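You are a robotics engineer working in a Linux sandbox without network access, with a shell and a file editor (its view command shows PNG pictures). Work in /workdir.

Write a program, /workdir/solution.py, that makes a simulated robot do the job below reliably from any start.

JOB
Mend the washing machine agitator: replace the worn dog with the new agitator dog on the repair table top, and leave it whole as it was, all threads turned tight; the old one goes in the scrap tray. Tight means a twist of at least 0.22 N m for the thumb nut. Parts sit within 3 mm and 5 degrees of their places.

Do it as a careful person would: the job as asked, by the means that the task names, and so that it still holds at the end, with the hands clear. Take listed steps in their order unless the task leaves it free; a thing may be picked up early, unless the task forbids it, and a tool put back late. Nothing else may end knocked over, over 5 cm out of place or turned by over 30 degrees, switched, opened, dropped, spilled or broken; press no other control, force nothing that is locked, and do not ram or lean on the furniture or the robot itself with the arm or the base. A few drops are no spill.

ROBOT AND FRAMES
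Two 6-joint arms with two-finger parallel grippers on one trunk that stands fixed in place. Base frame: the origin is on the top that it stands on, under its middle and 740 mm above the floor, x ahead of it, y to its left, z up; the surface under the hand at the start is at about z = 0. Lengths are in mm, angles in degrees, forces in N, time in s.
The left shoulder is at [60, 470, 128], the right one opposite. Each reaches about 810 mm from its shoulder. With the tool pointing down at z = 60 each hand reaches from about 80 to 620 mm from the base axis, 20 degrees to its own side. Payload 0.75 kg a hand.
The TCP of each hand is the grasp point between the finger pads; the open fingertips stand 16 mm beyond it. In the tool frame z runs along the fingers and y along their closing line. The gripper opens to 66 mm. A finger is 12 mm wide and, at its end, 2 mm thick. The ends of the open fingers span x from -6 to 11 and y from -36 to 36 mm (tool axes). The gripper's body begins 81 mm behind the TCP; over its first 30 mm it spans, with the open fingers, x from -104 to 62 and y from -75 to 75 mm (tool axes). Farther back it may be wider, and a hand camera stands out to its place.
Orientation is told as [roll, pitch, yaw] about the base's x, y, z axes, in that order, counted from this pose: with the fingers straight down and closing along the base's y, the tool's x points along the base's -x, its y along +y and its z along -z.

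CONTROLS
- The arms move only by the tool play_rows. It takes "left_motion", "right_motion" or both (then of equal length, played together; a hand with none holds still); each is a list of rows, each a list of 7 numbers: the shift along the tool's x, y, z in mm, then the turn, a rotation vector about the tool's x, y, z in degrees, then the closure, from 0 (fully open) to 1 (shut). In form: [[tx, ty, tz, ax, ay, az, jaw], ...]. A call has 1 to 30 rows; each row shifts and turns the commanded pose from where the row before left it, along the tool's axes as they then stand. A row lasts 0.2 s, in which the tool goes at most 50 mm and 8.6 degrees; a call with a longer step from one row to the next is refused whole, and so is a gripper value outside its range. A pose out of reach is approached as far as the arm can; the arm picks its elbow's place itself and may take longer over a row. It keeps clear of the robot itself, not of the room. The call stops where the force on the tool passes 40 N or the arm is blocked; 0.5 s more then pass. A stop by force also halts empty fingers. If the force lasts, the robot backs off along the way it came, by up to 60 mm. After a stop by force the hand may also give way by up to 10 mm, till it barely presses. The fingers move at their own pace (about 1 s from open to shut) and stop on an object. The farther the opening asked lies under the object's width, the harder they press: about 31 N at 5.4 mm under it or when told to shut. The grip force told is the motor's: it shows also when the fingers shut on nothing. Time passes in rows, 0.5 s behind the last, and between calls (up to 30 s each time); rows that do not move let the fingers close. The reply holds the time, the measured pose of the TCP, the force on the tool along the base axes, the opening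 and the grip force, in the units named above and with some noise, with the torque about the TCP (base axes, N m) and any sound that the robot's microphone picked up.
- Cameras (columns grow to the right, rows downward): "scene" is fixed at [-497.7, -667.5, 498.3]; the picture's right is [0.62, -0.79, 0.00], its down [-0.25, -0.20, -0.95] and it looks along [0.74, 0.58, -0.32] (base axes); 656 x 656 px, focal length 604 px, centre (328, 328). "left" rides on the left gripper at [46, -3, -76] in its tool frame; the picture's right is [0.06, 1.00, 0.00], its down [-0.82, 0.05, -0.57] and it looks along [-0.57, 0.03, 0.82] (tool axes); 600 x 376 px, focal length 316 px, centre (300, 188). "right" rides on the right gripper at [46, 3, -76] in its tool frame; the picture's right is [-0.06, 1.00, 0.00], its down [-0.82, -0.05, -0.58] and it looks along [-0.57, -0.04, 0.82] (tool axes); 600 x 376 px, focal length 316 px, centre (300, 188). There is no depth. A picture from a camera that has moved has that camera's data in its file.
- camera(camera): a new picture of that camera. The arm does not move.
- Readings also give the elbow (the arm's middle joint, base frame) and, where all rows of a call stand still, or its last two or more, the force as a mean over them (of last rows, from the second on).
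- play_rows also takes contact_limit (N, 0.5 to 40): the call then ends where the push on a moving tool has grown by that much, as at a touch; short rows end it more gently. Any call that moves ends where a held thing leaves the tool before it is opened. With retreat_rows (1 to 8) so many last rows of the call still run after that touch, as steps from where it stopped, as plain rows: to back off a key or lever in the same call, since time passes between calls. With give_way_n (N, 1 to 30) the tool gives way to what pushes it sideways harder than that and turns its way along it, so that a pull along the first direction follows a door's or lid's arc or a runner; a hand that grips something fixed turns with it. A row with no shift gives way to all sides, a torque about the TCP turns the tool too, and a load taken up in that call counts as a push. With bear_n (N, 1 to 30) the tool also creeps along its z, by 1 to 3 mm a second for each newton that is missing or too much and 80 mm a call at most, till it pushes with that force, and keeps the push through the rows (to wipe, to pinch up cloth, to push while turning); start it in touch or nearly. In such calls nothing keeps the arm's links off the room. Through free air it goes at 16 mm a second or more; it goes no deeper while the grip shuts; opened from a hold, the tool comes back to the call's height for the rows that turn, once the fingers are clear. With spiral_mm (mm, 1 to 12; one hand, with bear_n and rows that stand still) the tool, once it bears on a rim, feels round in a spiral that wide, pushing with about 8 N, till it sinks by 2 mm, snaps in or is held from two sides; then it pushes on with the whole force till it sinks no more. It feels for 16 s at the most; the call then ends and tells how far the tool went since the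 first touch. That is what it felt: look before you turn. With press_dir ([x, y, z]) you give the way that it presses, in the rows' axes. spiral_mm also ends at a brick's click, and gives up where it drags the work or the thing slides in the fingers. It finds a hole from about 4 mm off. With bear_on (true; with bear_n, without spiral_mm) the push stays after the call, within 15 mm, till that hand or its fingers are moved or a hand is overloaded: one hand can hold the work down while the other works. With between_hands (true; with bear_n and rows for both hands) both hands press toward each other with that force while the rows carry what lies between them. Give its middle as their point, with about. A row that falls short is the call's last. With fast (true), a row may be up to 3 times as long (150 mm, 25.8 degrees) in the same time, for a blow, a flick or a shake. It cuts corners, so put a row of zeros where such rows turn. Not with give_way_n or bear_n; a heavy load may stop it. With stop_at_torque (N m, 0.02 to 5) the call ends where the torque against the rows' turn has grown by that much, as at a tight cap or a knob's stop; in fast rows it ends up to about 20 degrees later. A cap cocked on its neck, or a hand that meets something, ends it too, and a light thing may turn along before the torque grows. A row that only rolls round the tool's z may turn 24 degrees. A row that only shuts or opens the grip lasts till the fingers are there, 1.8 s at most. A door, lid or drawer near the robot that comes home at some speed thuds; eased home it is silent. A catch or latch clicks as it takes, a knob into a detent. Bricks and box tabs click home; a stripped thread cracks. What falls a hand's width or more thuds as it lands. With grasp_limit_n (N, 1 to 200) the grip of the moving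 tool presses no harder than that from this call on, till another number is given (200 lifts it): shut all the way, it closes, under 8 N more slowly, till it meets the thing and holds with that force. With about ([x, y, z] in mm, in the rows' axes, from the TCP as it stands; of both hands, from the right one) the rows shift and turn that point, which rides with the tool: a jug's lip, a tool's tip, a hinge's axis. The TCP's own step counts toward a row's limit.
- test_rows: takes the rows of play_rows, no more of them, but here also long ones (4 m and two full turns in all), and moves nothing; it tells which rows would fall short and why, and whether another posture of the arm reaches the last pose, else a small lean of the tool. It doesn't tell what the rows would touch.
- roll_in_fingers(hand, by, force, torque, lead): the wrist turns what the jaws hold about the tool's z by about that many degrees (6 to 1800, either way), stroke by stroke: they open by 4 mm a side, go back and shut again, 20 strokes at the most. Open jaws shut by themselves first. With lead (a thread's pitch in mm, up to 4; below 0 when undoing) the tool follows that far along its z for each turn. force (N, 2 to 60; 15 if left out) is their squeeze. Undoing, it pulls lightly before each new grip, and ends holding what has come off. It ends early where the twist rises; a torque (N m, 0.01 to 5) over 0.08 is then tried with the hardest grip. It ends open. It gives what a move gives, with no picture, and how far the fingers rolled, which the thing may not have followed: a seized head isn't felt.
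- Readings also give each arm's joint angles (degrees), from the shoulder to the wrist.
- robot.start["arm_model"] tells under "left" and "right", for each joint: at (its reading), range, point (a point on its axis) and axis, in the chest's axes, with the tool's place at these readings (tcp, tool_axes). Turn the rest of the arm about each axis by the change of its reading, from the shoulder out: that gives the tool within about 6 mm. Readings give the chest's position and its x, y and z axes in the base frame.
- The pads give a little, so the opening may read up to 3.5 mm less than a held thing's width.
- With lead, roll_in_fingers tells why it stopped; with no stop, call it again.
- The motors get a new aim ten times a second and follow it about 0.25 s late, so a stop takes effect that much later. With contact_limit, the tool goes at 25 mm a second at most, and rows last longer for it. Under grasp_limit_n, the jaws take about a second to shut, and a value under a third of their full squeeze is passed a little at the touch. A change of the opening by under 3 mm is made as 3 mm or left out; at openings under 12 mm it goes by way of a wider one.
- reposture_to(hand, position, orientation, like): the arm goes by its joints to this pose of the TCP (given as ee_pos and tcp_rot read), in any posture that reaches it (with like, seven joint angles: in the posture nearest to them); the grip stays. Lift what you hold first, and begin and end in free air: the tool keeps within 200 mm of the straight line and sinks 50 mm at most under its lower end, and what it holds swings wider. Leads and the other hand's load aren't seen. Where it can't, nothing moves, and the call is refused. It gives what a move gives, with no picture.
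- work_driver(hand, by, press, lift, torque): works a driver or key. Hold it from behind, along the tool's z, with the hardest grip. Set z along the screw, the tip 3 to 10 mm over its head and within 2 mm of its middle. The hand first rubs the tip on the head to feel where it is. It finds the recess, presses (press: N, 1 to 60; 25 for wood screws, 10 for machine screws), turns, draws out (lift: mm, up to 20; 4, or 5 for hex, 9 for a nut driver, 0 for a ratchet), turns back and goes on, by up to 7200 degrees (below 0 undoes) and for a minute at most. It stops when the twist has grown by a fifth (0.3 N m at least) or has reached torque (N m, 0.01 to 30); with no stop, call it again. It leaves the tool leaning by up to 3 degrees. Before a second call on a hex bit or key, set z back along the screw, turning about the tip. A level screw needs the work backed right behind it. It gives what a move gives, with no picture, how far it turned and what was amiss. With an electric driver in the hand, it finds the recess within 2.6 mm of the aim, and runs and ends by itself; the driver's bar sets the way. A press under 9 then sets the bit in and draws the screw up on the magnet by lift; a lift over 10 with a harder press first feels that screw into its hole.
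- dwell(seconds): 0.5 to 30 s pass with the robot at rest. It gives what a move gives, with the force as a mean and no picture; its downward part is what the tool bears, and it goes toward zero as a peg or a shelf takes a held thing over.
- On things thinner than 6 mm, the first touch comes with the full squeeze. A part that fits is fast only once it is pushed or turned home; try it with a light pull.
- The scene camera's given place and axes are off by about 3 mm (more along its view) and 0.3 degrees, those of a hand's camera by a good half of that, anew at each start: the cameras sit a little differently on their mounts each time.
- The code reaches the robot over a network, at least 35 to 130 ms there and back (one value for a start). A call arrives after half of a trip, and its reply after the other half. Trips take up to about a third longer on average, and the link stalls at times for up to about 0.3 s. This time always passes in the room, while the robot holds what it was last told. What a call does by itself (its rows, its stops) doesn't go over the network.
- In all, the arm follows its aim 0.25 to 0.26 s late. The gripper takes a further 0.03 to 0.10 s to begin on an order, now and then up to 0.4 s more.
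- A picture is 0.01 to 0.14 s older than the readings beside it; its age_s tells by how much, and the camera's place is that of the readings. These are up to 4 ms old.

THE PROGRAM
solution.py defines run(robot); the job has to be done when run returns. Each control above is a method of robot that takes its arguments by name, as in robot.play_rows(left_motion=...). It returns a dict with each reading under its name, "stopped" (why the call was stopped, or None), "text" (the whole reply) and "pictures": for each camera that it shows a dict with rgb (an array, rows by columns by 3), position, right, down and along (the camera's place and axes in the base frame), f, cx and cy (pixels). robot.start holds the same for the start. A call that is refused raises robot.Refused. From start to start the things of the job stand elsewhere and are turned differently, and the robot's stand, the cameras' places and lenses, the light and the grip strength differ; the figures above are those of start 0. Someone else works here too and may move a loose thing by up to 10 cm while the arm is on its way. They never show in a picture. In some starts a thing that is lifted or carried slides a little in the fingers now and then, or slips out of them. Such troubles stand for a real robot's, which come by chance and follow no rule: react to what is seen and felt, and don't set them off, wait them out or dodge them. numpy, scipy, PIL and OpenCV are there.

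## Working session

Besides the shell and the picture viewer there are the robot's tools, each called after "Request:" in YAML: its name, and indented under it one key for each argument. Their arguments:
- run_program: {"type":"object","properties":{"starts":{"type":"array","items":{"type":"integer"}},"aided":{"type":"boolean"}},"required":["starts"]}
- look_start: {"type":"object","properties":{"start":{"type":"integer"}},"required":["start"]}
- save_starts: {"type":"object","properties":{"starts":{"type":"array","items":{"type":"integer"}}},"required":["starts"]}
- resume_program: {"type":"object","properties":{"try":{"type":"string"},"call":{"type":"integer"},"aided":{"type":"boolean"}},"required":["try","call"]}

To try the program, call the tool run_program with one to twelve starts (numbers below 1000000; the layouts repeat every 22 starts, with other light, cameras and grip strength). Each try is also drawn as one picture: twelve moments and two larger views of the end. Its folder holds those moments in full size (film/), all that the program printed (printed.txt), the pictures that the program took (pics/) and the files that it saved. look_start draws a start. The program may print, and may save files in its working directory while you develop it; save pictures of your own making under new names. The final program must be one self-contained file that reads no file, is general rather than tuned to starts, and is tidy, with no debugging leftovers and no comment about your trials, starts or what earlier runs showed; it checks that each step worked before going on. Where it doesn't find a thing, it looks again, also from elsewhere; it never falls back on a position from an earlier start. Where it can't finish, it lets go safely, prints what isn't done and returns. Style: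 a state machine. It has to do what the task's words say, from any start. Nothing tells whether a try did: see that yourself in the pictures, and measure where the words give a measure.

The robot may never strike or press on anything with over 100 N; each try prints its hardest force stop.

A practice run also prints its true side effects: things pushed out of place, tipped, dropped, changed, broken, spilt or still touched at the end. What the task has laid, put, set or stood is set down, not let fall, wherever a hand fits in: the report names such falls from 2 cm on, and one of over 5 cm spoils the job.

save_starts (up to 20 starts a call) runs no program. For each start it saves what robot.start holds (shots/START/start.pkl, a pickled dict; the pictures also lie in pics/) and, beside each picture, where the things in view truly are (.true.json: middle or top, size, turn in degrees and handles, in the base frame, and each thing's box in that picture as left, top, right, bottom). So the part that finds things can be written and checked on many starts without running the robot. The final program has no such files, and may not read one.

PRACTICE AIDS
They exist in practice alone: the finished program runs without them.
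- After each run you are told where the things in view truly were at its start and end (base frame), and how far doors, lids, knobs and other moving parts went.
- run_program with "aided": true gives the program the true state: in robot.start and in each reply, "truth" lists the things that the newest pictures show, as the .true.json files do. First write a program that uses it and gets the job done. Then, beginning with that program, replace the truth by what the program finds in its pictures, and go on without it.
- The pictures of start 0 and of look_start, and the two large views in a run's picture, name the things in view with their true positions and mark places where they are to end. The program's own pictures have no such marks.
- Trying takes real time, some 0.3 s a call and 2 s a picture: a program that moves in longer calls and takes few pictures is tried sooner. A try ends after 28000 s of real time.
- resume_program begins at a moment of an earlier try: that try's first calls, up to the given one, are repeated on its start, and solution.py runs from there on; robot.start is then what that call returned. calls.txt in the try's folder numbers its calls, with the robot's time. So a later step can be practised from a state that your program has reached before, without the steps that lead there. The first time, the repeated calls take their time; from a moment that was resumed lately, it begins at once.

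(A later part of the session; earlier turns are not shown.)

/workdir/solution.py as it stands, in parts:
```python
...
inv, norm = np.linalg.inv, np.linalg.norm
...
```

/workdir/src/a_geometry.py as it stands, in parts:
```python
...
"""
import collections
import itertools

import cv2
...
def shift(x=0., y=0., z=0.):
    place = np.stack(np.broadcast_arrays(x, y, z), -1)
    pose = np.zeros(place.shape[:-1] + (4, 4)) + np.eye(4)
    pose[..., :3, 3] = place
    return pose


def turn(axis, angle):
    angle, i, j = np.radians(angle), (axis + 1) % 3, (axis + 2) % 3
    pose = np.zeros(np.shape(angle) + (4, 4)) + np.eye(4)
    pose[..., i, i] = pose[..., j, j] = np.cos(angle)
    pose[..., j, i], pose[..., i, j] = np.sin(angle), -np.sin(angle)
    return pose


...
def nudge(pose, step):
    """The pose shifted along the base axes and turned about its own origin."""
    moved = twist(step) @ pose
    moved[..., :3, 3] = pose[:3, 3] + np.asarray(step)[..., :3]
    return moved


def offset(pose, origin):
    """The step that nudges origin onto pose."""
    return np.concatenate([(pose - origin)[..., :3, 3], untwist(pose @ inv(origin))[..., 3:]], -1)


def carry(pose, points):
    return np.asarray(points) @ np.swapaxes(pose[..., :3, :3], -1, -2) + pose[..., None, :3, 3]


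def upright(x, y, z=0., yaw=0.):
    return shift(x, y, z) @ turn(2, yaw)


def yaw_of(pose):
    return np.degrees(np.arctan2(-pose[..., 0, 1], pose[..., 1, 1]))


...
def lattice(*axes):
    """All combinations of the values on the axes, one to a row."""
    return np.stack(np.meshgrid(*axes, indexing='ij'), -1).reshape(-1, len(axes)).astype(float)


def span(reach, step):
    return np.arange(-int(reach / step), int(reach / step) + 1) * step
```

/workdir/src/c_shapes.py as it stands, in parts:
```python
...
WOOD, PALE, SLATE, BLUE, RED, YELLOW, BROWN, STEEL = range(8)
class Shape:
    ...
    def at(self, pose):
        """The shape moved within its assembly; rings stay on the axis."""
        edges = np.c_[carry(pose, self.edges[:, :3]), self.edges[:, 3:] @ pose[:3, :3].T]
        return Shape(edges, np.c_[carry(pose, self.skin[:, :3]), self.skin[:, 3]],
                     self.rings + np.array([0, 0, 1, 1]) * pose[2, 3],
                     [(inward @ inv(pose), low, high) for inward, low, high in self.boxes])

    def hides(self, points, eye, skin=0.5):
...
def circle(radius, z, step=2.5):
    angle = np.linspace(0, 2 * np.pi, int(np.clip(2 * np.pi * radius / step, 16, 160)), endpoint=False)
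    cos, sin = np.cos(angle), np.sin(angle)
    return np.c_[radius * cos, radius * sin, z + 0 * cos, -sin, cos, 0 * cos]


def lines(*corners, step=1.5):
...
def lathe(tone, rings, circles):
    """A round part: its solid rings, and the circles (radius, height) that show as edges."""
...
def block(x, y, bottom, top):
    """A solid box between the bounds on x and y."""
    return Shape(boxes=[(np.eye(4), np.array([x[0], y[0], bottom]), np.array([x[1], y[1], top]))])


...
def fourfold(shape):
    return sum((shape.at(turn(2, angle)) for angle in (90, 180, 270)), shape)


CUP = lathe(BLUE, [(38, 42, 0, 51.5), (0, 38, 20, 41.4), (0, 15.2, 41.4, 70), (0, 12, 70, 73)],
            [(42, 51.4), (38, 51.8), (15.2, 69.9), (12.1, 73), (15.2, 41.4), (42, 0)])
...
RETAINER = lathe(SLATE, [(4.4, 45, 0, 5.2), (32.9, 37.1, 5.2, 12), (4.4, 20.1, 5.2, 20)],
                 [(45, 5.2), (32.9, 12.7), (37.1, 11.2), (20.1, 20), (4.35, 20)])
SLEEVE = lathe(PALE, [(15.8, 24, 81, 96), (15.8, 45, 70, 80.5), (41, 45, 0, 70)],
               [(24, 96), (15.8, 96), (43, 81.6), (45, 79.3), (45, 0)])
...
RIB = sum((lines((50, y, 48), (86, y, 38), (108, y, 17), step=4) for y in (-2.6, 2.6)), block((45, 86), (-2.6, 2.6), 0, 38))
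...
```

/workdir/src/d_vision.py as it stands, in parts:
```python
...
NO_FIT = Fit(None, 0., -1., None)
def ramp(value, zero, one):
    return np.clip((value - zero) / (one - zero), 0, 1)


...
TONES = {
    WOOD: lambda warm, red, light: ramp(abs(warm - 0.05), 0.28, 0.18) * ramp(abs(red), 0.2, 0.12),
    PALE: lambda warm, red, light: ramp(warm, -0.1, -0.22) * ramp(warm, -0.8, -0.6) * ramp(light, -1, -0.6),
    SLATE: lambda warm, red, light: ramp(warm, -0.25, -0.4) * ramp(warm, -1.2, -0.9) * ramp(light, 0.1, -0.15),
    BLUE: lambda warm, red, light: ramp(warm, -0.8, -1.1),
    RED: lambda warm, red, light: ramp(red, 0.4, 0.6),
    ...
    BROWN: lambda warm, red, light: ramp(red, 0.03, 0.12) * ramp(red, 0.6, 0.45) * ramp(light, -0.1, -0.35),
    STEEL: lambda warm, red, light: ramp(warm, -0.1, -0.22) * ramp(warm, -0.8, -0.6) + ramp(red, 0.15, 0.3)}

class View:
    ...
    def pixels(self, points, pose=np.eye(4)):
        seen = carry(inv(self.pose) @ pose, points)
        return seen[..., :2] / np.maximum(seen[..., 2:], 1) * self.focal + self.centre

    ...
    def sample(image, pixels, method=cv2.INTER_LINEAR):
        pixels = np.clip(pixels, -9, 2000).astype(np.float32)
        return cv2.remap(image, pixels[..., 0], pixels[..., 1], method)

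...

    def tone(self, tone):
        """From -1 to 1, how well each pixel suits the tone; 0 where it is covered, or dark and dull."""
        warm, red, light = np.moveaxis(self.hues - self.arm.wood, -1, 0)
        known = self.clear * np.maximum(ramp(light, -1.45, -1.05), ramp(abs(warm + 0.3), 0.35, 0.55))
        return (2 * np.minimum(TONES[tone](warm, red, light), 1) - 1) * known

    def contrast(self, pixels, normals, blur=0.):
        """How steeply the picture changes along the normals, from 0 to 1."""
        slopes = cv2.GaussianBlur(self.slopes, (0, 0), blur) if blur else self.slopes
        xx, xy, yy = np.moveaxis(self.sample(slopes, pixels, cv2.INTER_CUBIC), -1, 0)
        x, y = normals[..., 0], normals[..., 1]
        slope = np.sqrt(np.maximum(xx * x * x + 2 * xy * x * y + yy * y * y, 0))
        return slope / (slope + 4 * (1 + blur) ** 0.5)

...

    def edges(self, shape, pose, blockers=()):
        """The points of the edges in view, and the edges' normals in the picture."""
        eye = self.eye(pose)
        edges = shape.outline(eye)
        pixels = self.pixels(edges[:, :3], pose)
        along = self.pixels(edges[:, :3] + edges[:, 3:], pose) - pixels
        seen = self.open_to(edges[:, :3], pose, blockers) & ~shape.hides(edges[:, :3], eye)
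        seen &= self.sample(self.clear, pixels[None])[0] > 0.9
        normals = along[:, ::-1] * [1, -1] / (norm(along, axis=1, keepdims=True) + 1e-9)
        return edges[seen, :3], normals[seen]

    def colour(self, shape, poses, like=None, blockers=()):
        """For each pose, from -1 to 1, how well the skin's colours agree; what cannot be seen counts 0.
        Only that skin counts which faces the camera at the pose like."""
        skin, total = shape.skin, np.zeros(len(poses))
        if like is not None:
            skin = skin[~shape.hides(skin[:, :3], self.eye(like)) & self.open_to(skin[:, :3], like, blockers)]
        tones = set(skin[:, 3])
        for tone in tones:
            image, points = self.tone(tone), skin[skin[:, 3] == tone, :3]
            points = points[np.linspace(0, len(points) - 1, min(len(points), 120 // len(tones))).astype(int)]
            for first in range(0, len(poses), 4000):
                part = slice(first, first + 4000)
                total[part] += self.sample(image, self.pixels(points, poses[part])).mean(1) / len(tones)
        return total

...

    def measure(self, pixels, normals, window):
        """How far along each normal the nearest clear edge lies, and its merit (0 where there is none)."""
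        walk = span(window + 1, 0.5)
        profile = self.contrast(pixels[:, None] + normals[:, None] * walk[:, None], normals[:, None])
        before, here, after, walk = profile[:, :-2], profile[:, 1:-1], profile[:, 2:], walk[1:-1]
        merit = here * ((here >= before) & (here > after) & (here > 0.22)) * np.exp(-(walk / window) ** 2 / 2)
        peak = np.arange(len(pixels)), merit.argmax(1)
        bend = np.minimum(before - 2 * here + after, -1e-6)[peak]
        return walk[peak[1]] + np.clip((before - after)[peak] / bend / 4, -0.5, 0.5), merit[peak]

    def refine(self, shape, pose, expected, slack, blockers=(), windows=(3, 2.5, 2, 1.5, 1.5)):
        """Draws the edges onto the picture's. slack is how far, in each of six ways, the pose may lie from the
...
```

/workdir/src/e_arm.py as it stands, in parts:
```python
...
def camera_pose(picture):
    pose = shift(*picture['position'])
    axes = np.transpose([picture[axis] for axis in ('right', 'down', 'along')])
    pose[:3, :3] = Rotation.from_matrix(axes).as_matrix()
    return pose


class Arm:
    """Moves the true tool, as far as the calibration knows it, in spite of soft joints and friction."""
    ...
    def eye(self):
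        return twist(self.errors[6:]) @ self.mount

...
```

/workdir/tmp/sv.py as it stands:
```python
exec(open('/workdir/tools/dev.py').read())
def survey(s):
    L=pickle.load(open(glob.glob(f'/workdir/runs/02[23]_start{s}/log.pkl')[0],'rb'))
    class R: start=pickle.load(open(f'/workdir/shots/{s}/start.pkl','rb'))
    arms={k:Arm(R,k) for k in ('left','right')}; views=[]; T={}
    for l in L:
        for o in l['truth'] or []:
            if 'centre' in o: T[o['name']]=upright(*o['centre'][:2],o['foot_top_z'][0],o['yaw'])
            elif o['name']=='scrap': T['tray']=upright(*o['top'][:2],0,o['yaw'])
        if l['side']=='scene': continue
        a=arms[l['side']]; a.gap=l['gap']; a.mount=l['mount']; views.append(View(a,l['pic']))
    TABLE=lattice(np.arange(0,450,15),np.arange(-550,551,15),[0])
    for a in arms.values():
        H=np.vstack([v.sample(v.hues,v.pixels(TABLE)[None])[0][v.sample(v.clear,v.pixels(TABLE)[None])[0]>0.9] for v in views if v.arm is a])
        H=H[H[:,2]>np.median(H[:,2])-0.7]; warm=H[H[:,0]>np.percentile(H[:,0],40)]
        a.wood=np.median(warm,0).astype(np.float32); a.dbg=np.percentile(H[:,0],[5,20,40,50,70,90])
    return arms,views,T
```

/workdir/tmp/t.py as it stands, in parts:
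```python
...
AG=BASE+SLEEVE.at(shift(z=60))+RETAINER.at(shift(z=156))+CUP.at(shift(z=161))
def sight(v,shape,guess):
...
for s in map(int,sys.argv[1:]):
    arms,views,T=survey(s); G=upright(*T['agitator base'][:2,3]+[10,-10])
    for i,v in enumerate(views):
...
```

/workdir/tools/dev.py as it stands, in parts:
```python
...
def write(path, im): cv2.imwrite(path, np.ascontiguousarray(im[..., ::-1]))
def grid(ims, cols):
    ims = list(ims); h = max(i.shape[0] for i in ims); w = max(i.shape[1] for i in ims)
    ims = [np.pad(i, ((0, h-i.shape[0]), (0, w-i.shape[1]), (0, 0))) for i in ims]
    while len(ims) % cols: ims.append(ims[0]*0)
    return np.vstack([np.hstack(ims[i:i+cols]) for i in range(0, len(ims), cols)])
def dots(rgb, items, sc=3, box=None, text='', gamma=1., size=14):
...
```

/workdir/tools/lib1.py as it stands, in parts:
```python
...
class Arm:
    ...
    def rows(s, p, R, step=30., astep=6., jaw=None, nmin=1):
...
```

View /workdir/tmp/m.png

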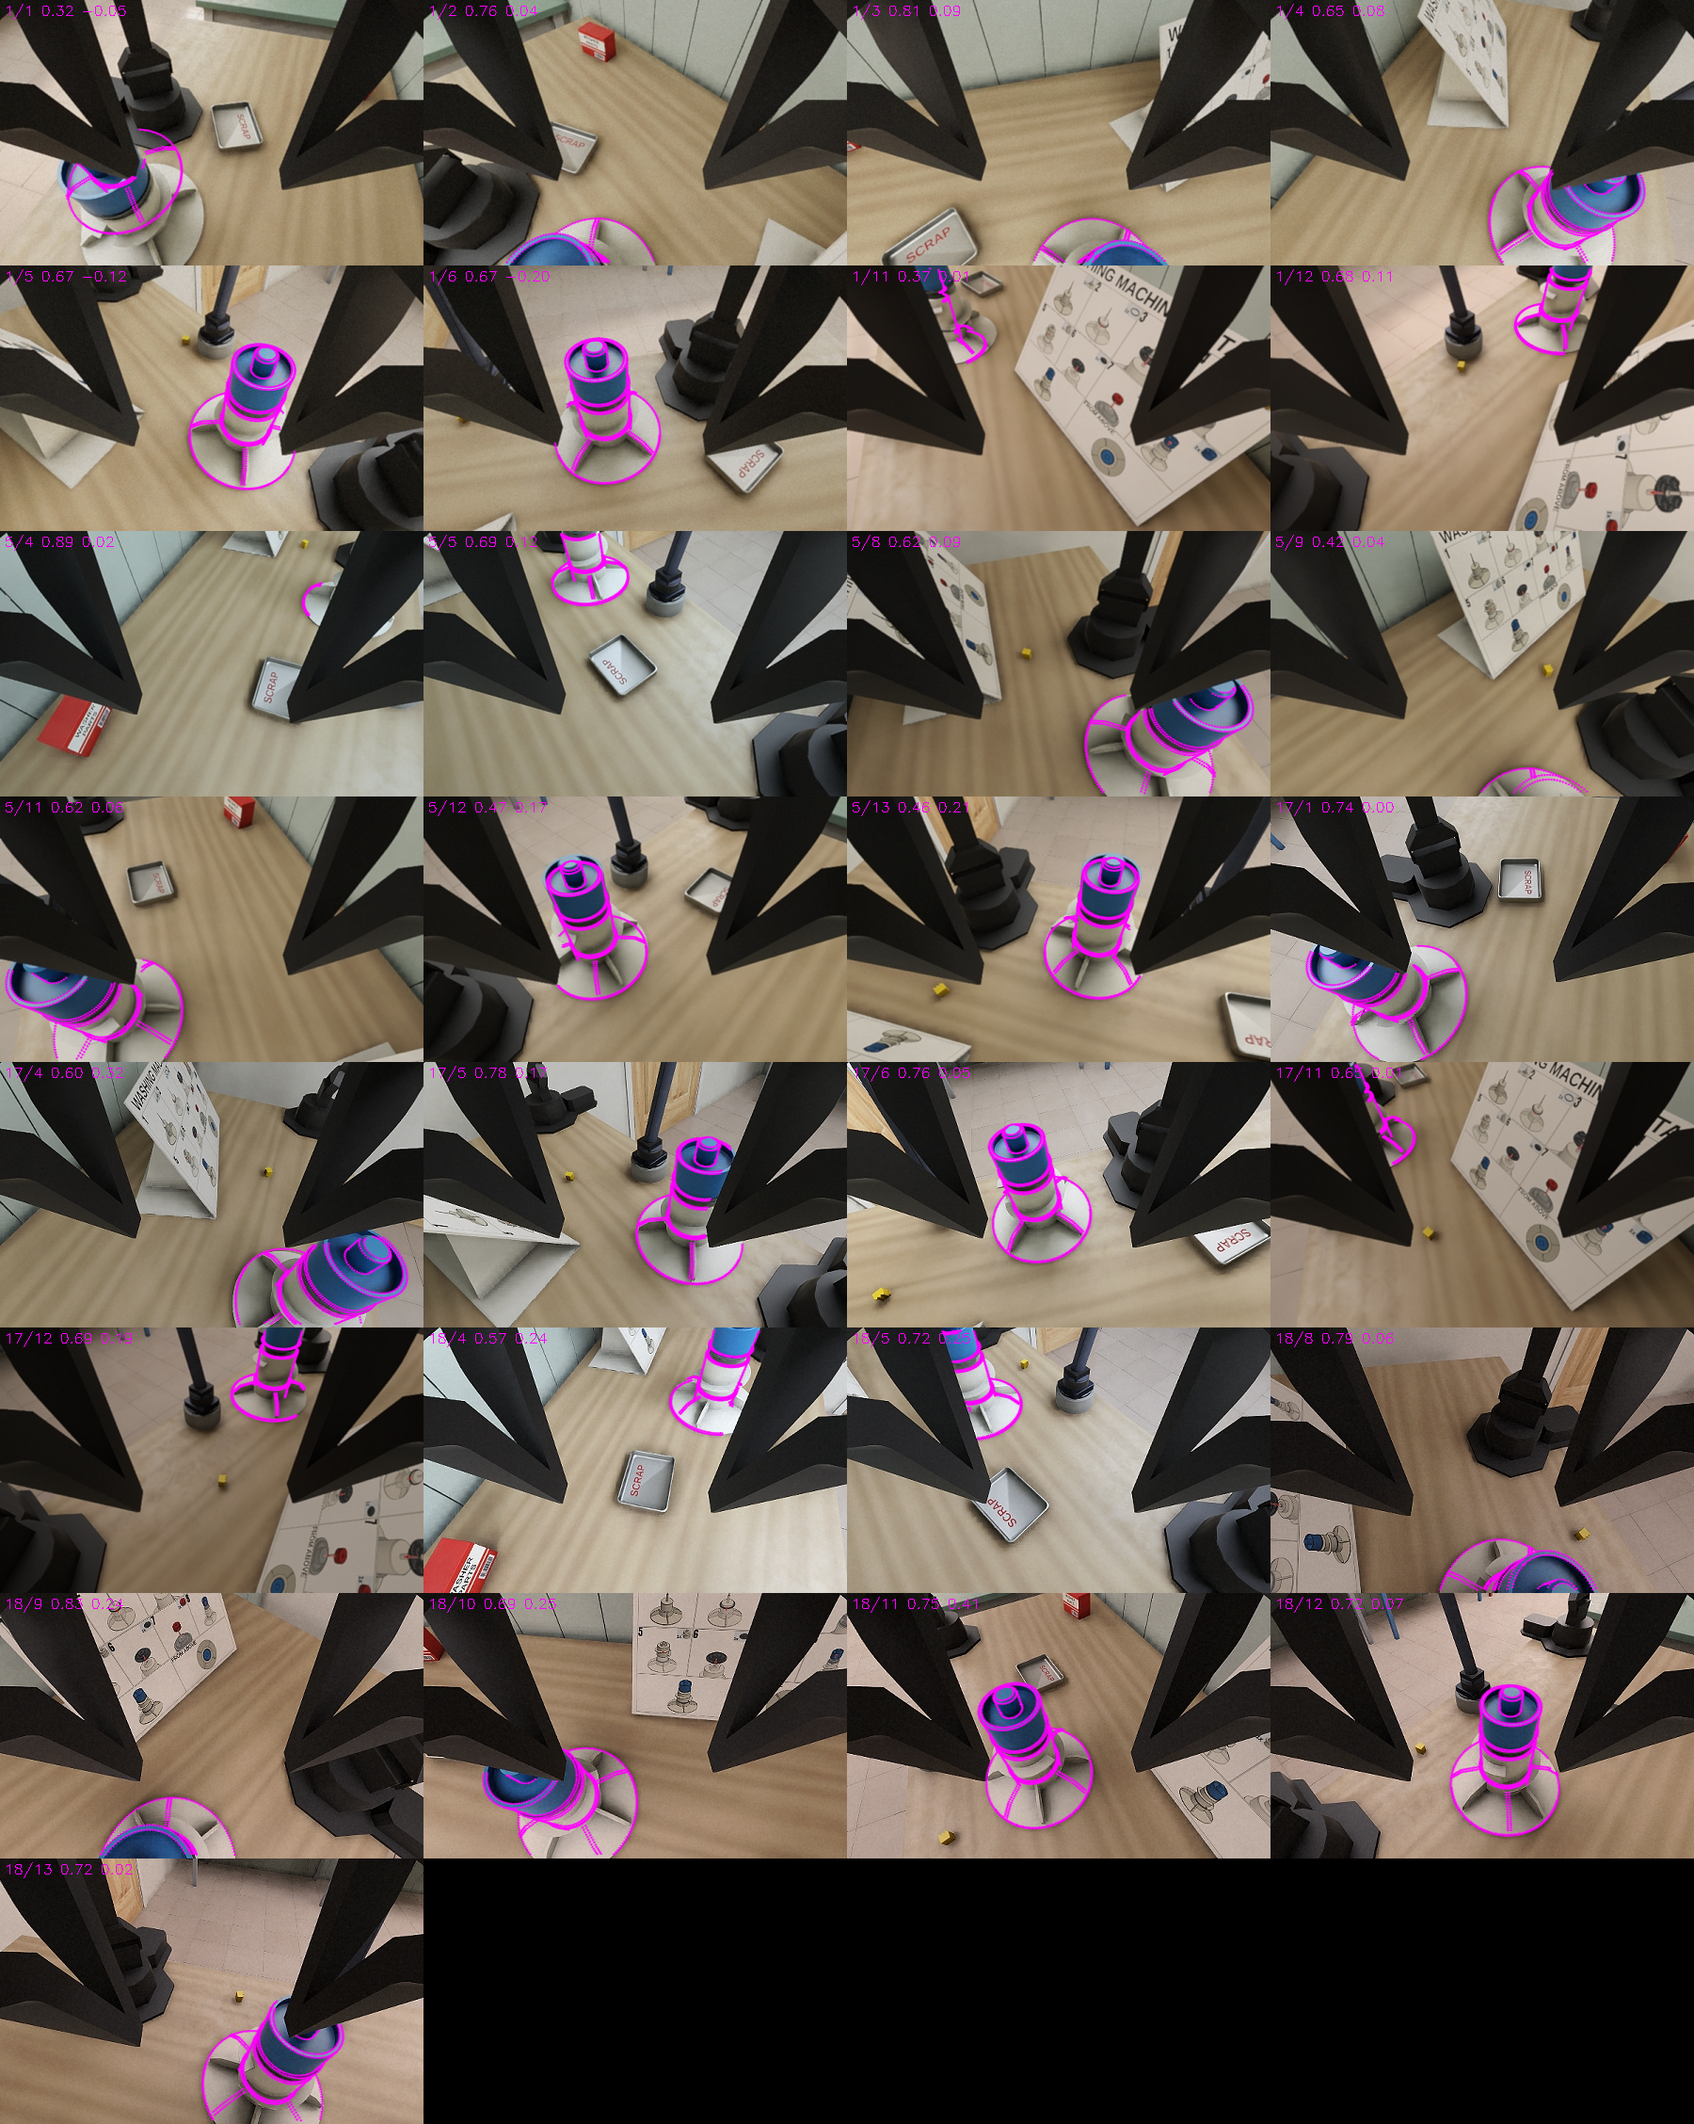

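```bash
cd /workdir && cat > tmp/t2.py <<'EOF'
src=open('/workdir/tmp/t.py').read(); exec(src[:src.index('ims=[]')])
P=[5,25,50,75,95]
for s in range(0,22,2):
    arms,views,T=survey(s); G=T['agitator base']
    for a in arms.values():
        D={PALE:[],BLUE:[],WOOD:[]}
        for v in views:
            if v.arm is not a or len(v.edges(AG,G)[0])<500: continue
            f=sight(v,AG,G)
            if f.edges<0.66: continue
            ring=circle(135,0,10)[:,:3]; K=np.r_[AG.skin,np.c_[ring,0*ring[:,0]]]; K=K[~AG.hides(K[:,:3],v.eye(f.pose))]
            uv=v.pixels(K[:,:3],f.pose)[None]; ok=v.sample(v.clear,uv)[0]>0.9; H=v.sample(v.hues,uv)[0]-a.wood
            for t in D: D[t].append(H[ok&(K[:,3]==t)])
        if D[PALE]:
            print(s,a.side[0],*[' | '+' '.join(str(np.percentile(np.vstack(D[t])[:,c],[10,50,90]).round(2)) for c in ((0,2) if t!=WOOD else (0,1))) for t in D])
EOF
time python3 tmp/t2.py
```

```text
0 r  | [-0.34 -0.26 -0.17] [-0.43  0.02  0.35]  | [-1.67 -1.33 -0.81] [-0.86 -0.07  0.08]  | [-0.18 -0.09  0.04] [-0.05 -0.02  0.02]
2 l  | [-0.38 -0.29 -0.19] [-0.68 -0.02  0.21]  | [-1.61 -1.41 -0.75] [-0.94 -0.79 -0.56]  | [-0.09 -0.06 -0.01] [-0.03 -0.02  0.  ]
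4 r  | [-0.33 -0.23 -0.15] [-0.37  0.02  0.36]  | [-1.22 -0.75 -0.61] [-0.58 -0.    0.26]  | [-0.18 -0.    0.06] [-0.06 -0.    0.03]
6 l  | [-0.32 -0.27 -0.15] [-0.1   0.16  0.28]  | [-1.64 -1.28 -0.83] [-0.82 -0.15 -0.  ]  | [-0.02  0.04  0.15] [-0.01  0.01  0.06]
8 l  | [-0.25 -0.19 -0.15] [-0.34  0.03  0.28]  | [-1.41 -0.89 -0.52] [-0.69 -0.05  0.24]  | [-0.15 -0.05  0.06] [-0.04 -0.01  0.02]
8 r  | [-0.23 -0.15 -0.11] [-0.41 -0.03  0.2 ]  | [-1.51 -1.13 -0.5 ] [-0.98 -0.49  0.03]  | [-0.14 -0.05  0.03] [-0.04 -0.02  0.02]
10 l  | [-0.36 -0.28 -0.2 ] [-0.34  0.1   0.38]  | [-1.72 -1.2  -0.7 ] [-0.79 -0.06  0.22]  | [-0.18 -0.05  0.03] [-0.05 -0.02  0.03]
12 l  | [-0.29 -0.25 -0.15] [-0.1   0.14  0.33]  | [-1.65 -1.27 -0.88] [-0.71 -0.21 -0.08]  | [-0.03  0.01  0.11] [-0.02  0.    0.03]
14 l  | [-0.31 -0.21 -0.14] [-0.56 -0.09  0.28]  | [-1.28 -0.79 -0.62] [-0.92 -0.48  0.3 ]  | [-0.19 -0.09  0.04] [-0.06 -0.02  0.02]
14 r  | [-0.33 -0.2  -0.12] [-0.74 -0.22  0.25]  | [-1.37 -1.27 -0.93] [-1.07 -0.93 -0.71]  | [-0.19 -0.15 -0.  ] [-0.07 -0.05  0.  ]
16 l  | [-0.3  -0.22 -0.16] [-0.42 -0.01  0.32]  | [-1.35 -0.86 -0.56] [-0.77 -0.08  0.27]  | [-0.18 -0.06  0.06] [-0.05 -0.01  0.02]
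16 r  | [-0.32 -0.26 -0.14] [-0.48  0.06  0.45]  | [-1.41 -1.33 -0.8 ] [-0.84 -0.71 -0.17]  | [-0.19 -0.16 -0.07] [-0.06 -0.05 -0.02]
18 l  | [-0.24 -0.22 -0.16] [-0.15  0.17  0.27]  | [-1.39 -1.32 -0.75] [-0.57 -0.27 -0.13]  | [-0.04 -0.01  0.09] [-0.02 -0.01  0.03]
18 r  | [-0.28 -0.23 -0.15] [-0.41  0.08  0.36]  | [-1.56 -1.12 -0.62] [-0.91 -0.18  0.18]  | [-0.13 -0.03  0.08] [-0.04 -0.01  0.04]
20 l  | [-0.28 -0.21 -0.13] [-0.31  0.03  0.27]  | [-1.35 -0.91 -0.62] [-0.72 -0.05  0.18]  | [-0.15 -0.07  0.06] [-0.05 -0.02  0.01]
20 r  | [-0.24 -0.16 -0.1 ] [-0.31 -0.    0.14]  | [-1.21 -1.09 -0.48] [-0.57 -0.43 -0.02]  | [-0.14 -0.04 -0.  ] [-0.04 -0.01  0.  ]
real	0m18.620s
user	0m19.304s
sys	0m0.377s
```

```bash
cd /workdir && python3 - <<'EOF'
s=open('src/d_vision.py').read()
s=s.replace('''    WOOD: lambda warm, red, light: ramp(abs(warm - 0.05), 0.28, 0.18) * ramp(abs(red), 0.2, 0.12),
    PALE: lambda warm, red, light: ramp(warm, -0.1, -0.22) * ramp(warm, -0.8, -0.6) * ramp(light, -1, -0.6),
''','''    WOOD: lambda warm, red, light: ramp(warm, -0.26, -0.02) * ramp(warm, 0.45, 0.3) * ramp(red, 0.22, 0.14),
    PALE: lambda warm, red, light: ramp(warm, -0.02, -0.26) * ramp(warm, -0.65, -0.45) * ramp(light, -1.1, -0.7),
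''')
s=s.replace("ramp(warm, -0.8, -1.1),","ramp(warm, -0.45, -0.7),")
s=s.replace("ramp(warm, -0.1, -0.22) * ramp(warm, -0.8, -0.6) + ramp(red, 0.15, 0.3)}","ramp(warm, -0.02, -0.26) * ramp(warm, -0.7, -0.5) + ramp(red, 0.15, 0.3)}")
s=s.replace('''    def tone(self, tone):''','''    @functools.lru_cache(8)
    def tone(self, tone):''')
s=s.replace('''    def contrast(self, pixels, normals, blur=0.):
        """How steeply the picture changes along the normals, from 0 to 1."""
        slopes = cv2.GaussianBlur(self.slopes, (0, 0), blur) if blur else self.slopes
        xx, xy, yy = np.moveaxis(self.sample(slopes, pixels, cv2.INTER_CUBIC), -1, 0)
''','''    @functools.lru_cache(4)
    def blurred(self, blur):
        return cv2.GaussianBlur(self.slopes, (0, 0), blur) if blur else self.slopes

    def contrast(self, pixels, normals, blur=0.):
        """How steeply the picture changes along the normals, from 0 to 1."""
        method = cv2.INTER_LINEAR if blur else cv2.INTER_CUBIC
        xx, xy, yy = np.moveaxis(self.sample(self.blurred(blur), pixels, method), -1, 0)
''')
s=s.replace('''    def edges(self, shape, pose, blockers=()):
        """The points of the edges in view, and the edges' normals in the picture."""''','''    def edges(self, shape, pose, blockers=(), covered_too=False):
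        """The points of the edges in view, and the edges' normals in the picture."""''')
s=s.replace('''        seen &= self.sample(self.clear, pixels[None])[0] > 0.9
''','''        seen &= covered_too | (self.sample(self.clear, pixels[None])[0] > 0.9)
''')
old=s[s.index("        tones = set(skin[:, 3])"):s.index("    def measure(")]
new='''        tones, counts = np.unique(skin[:, 3], return_counts=True)
        for tone, share in zip(tones, counts ** 0.5 / sum(counts ** 0.5)):
            points = spread(skin[skin[:, 3] == tone, :3], 1 + int(120 * share))
            for first in range(0, len(poses), 4000):
                part = slice(first, first + 4000)
                total[part] += share * self.sample(self.tone(tone), self.pixels(points, poses[part])).mean(1)
        return total

    def scores(self, shape, poses, like, blur, blockers=()):
        """For each pose, how well edges and colours agree with the picture."""
        points, normals = (spread(rows, 240) for rows in self.edges(shape, like, blockers, covered_too=True))
        score = 0.15 * self.colour(shape, poses, like, blockers)
        for first in range(0, len(poses) if len(points) else 0, 4000):
            part = slice(first, first + 4000)
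            pixels = self.pixels(points, poses[part])
            clear = self.sample(self.clear, pixels)
            score[part] += ((self.contrast(pixels, normals, blur) - 0.2) * clear).sum(1) / np.sqrt(
                len(points) * np.maximum(clear.sum(1), 1))
        return score

    def search(self, shape, pose, steps, blur, blockers=(), yaws=(0,)):
        """The best of the poses that the turns about its own axis and the steps lead to."""
        starts = pose @ turn(2, yaws)
        scores = np.array([self.scores(shape, nudge(start, steps), start, blur, blockers) for start in starts])
        start, step = np.unravel_index(scores.argmax(), scores.shape)
        return nudge(starts[start], steps[step])

'''
s=s.replace(old,new); open('src/d_vision.py','w').write(s)
s=open('src/a_geometry.py').read()
s=s.replace("import collections\n","import collections\nimport functools\n")
s+='''

def spread(rows, count):
    """At most count of the rows, evenly picked."""
    return rows[np.linspace(0, len(rows) - 1, min(len(rows), count)).astype(int)]


def shifts(across, step, up=0., rise=1.):
    """A grid of steps without a turn."""
    return lattice(span(across, step), span(across, step), span(up, rise), [0], [0], [0])
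'''
open('src/a_geometry.py','w').write(s)
s=open('src/c_shapes.py').read()
old=s[s.index("RIB = "):s.index("STUD = ")]
s=s.replace(old,'''RIB = sum((lines((50, y, 48), (86, y, 38), (108, y, 17), step=3) for y in (-2.6, 2.6)),
          block((45, 86), (-2.6, 2.6), 0, 38))
RIBS = fourfold(RIB.at(turn(2, 45)))
BASE = lathe(PALE, [(0, 110, 0, 6), (0, 47, 6, 55), (40, 48, 55, 60), (0, 40.4, 60, 107)],
             [(110, 6), (110, 0), (48, 60), (48, 55)])
''')
open('src/c_shapes.py','w').write(s)
EOF
cat > tmp/t.py <<'EOF'
exec(open('/workdir/tmp/sv.py').read())
import sys,time
AG=BASE+SLEEVE.at(shift(z=60))+RETAINER.at(shift(z=156))+CUP.at(shift(z=161))
def sight(v,shape,guess):
    pose=v.search(shape,guess,shifts(80,8,40,20),5)
    for reach,tilt,blur in ((12,6,3),(5,2,1.5)):
        steps=lattice(span(reach,reach/2),span(reach,reach/2),span(2*reach,reach),span(tilt,tilt/2),span(tilt,tilt/2),[0])
        steps[:,:3]+=np.cross([0,0,150],np.radians(steps[:,3:]))
        pose=v.search(shape,pose,steps,blur)
    pose=v.refine(shape,pose,guess,(80,80,40,5,5,1),windows=(5,4,3,2)).pose
    if pose is None: return NO_FIT
    pose=v.search(RIBS,pose,shifts(0,1),1,[(shape,pose)],span(45,1.5))
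    return v.refine(shape+RIBS,pose,pose,(80,80,40,5,5,90))
ims=[]
for s in range(22):
    arms,views,T=survey(s); G=upright(*T['agitator base'][:2,3]+[10,-10]); out=[]
    for i,v in enumerate(views):
        n=len(v.edges(AG,G)[0])
        if n<300: continue
        t=time.time(); f=sight(v,AG,G)
        if f.pose is None: continue
        o=offset(f.pose,T['agitator base']); dy=(yaw_of(f.pose)-yaw_of(T['agitator base'])+45)%90-45
        out.append(f'{i}:{n} {f.edges:.2f} {f.colour:.2f} y{dy:.0f}')
        if f.edges<0.58 or abs(dy)>9: ims.append(dots(v.rgb,[(v.pixels(v.edges(AG+RIBS,f.pose)[0],f.pose)[::2],(255,0,255))],0.6,None,f'{s}/{i} {f.edges:.2f} {f.colour:.2f}',size=8))
    print(s,' | '.join(out))
write('tmp/m.png',grid(ims[:25],5))
EOF
time python3 tmp/t.py
```

```text
0 4:900 0.77 0.62 y-6 | 5:551 0.62 0.66 y-6 | 10:694 0.76 0.64 y1 | 11:804 0.70 0.54 y-2 | 12:988 0.69 0.71 y-2 | 13:590 0.74 0.35 y-2
1 1:731 0.68 0.15 y1 | 4:676 0.66 0.34 y1 | 5:984 0.66 0.48 y-2 | 6:988 0.67 0.24 y1 | 11:475 0.67 0.09 y2 | 12:449 0.67 0.30 y1
2 4:316 0.68 0.29 y1 | 5:626 0.75 0.39 y-1 | 8:481 0.62 0.35 y-5 | 9:354 0.96 0.04 y-2 | 11:535 0.73 0.39 y-2 | 12:566 0.48 0.49 y0 | 13:1010 0.66 0.65 y-2
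3 1:649 0.46 0.20 y-10 | 4:652 0.42 0.57 y-5 | 5:949 0.68 0.39 y-3 | 6:988 0.53 0.35 y-6 | 11:321 0.69 0.10 y-1 | 12:691 0.68 0.34 y-0
4 4:455 0.58 0.07 y17 | 5:494 0.61 0.25 y-5 | 8:710 0.74 0.36 y-0 | 9:362 0.86 0.13 y-4 | 11:692 0.53 0.60 y0 | 12:795 0.76 0.43 y-0 | 13:1008 0.71 0.55 y-0
5 4:358 0.89 0.02 y-13 | 5:668 0.62 0.34 y-9 | 8:605 0.47 0.48 y-5 | 11:672 0.50 0.44 y-5 | 12:839 0.64 0.57 y-1 | 13:989 0.64 0.61 y-2
6 0:458 0.83 0.27 y-6 | 3:395 0.62 0.38 y-3 | 4:1001 0.67 0.74 y-6 | 5:523 0.70 0.64 y-7 | 6:441 0.45 0.49 y-9 | 7:505 0.81 0.24 y6 | 10:351 0.65 0.26 y5 | 11:982 0.70 0.58 y2 | 12:503 0.75 0.45 y2 | 13:396 0.67 0.18 y2
7 1:814 0.73 0.40 y-0 | 2:534 0.66 0.55 y-8 | 3:553 0.43 0.36 y5 | 4:804 0.54 0.65 y-7 | 5:967 0.72 0.45 y-4 | 6:965 0.71 0.00 y-1 | 11:736 0.61 0.23 y4
8 1:628 0.73 0.28 y-9 | 3:493 0.52 0.33 y-6 | 4:697 0.67 0.44 y-5 | 5:1007 0.74 0.61 y-5 | 6:767 0.75 0.39 y-5 | 11:743 0.75 0.16 y4 | 12:512 0.75 0.29 y4
9 4:851 0.72 0.70 y2 | 5:514 0.72 0.46 y2 | 10:666 0.67 0.64 y-3 | 11:799 0.65 0.63 y0 | 12:1000 0.61 0.72 y-3 | 13:645 0.68 0.39 y-3
10 1:781 0.72 0.59 y4 | 2:321 0.91 0.44 y1 | 3:640 0.80 0.49 y1 | 4:818 0.68 0.75 y0 | 5:978 0.77 0.81 y4 | 6:913 0.75 0.73 y4 | 11:701 0.65 0.40 y-1
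11 1:583 0.59 0.20 y4 | 4:693 0.62 0.43 y3 | 5:751 0.73 0.43 y3 | 6:977 0.63 0.54 y2 | 12:711 0.59 0.42 y-1
12 3:431 0.67 0.36 y-5 | 4:882 0.75 0.54 y-0 | 5:844 0.73 0.69 y-0 | 6:554 0.52 0.30 y-5 | 10:433 0.62 0.33 y-0 | 11:942 0.64 0.62 y-0 | 12:755 0.61 0.58 y-0 | 13:565 0.59 0.32 y-1
13 4:463 0.71 0.17 y-1 | 5:515 0.71 0.43 y-0 | 8:690 0.74 0.46 y-0 | 9:302 0.82 0.22 y-0 | 11:702 0.74 0.46 y-0 | 12:840 0.72 0.65 y0 | 13:993 0.74 0.67 y0
14 1:696 0.49 0.33 y-6 | 4:634 0.48 0.60 y-5 | 5:975 0.74 0.55 y-2 | 6:984 0.68 0.59 y-1 | 12:699 0.70 0.22 y1
15 4:885 0.80 0.55 y-0 | 5:424 0.82 0.40 y0 | 10:612 0.66 0.67 y7 | 11:981 0.65 0.55 y3 | 12:991 0.62 0.72 y3 | 13:668 0.67 0.35 y3
16 1:727 0.71 0.31 y0 | 2:315 0.52 0.26 y-3 | 4:709 0.69 0.49 y-4 | 5:981 0.78 0.64 y0 | 6:983 0.75 0.40 y-0 | 11:497 0.65 0.27 y-3 | 12:445 0.69 0.30 y-1
17 1:740 0.75 0.32 y1 | 4:571 0.79 0.47 y0 | 5:964 0.79 0.50 y1 | 6:897 0.76 0.60 y1 | 12:706 0.69 0.36 y-1
18 4:807 0.71 0.34 y-5 | 5:413 0.75 0.33 y-1 | 8:354 0.82 0.17 y4 | 10:725 0.74 0.50 y1 | 11:902 0.78 0.68 y4 | 12:990 0.75 0.63 y1 | 13:718 0.76 0.34 y1
19 3:312 0.71 0.22 y-2 | 4:948 0.76 0.59 y-2 | 5:714 0.76 0.59 y-1 | 6:409 0.70 0.23 y-1 | 10:578 0.71 0.47 y-2 | 11:729 0.62 0.64 y-1 | 12:961 0.61 0.72 y-5 | 13:630 0.56 0.52 y0
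20 1:760 0.67 0.34 y-4 | 3:345 0.55 0.32 y-5 | 4:690 0.59 0.46 y-8 | 5:989 0.68 0.64 y-4 | 6:901 0.66 0.54 y-3 | 11:531 0.67 0.25 y1 | 12:457 0.65 0.17 y-3
21 5:586 0.77 0.34 y-0 | 8:461 0.62 0.33 y-1 | 11:435 0.49 0.35 y-4 | 12:535 0.47 0.57 y-1 | 13:1011 0.65 0.69 y-1
real	0m53.672s
user	0m54.673s
sys	0m1.104s
```

View /workdir/tmp/m.png

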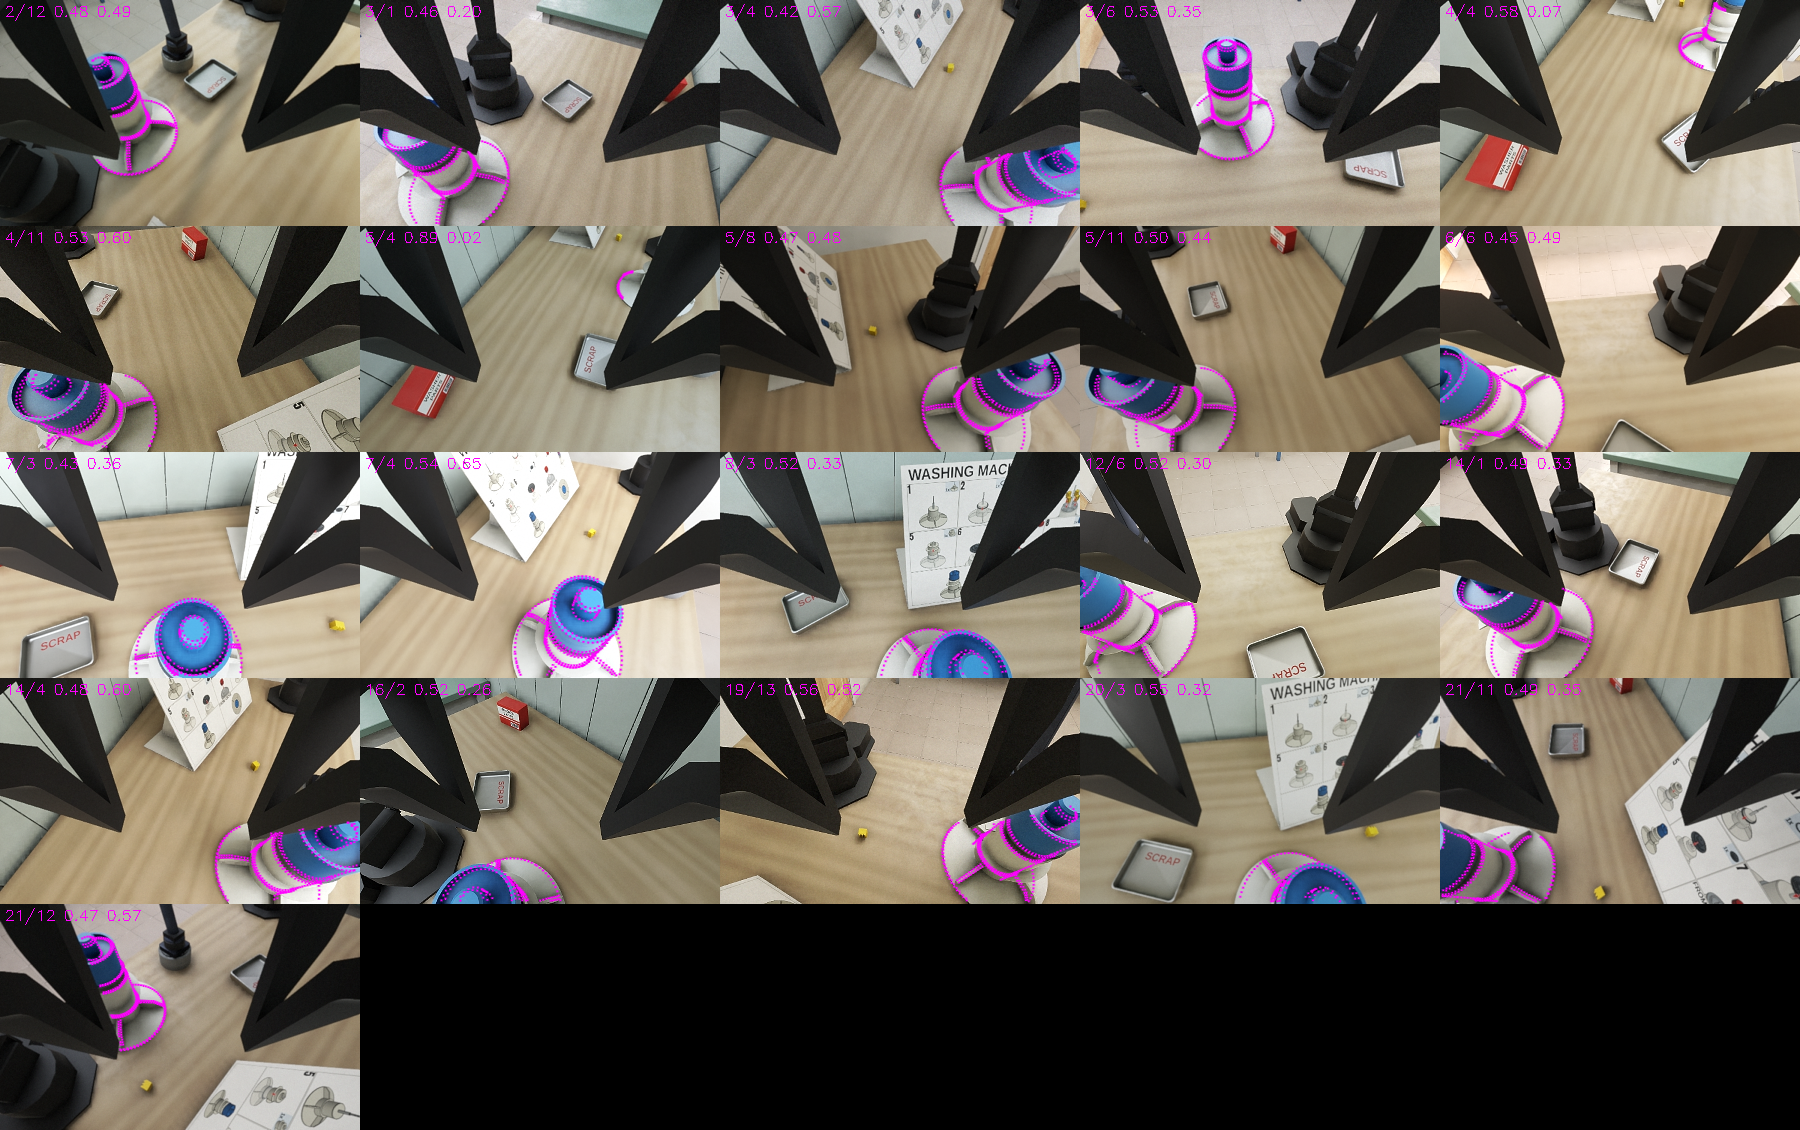

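```bash
cd /workdir && cat > tmp/q.py <<'EOF'
exec(open('/workdir/tools/dev.py').read())
ims=[]
BALLS=np.array([(0,s*(33+o),z,r) for s in (1,-1) for o,z,r in ((0,10,6),(3,-8,11),(8,-32,17),(14,-62,26))]+[(x,y,-104,24) for x in (-10,38) for y in (-51,0,51)]+[(-80,0,-108,28),(-45,0,-125,28),(0,0,-150,45),(0,0,-200,45)])
for s,side in ((12,'left'),(12,'right'),(6,'left'),(19,'left'),(8,'left'),(0,'left')):
    d=pickle.load(open(f'shots/{s}/start.pkl','rb')); p=d['pictures']['scene']
    class R: start=d
    a=Arm(R,side); C=inv(camera_pose(p))@a.pose; X=carry(C,BALLS[:,:3]); uv=X[:,:2]/X[:,2:]*p['f']+328; r=BALLS[:,3]/X[:,2]*p['f']
    im=cv2.resize((255*(p['rgb']/255)**0.5).astype('uint8'),None,fx=3,fy=3,interpolation=cv2.INTER_CUBIC)
    for u,k in zip(uv,r): cv2.circle(im,(int(u[0]*3),int(u[1]*3)),int(k*3),(255,0,255),1)
    c=(uv.mean(0)*3).astype(int); ims.append(im[max(c[1]-300,0):c[1]+300,max(c[0]-300,0):c[0]+300])
write('tmp/m.png',grid(ims,3))
EOF
python3 tmp/q.py
```

```text
(no output)
```

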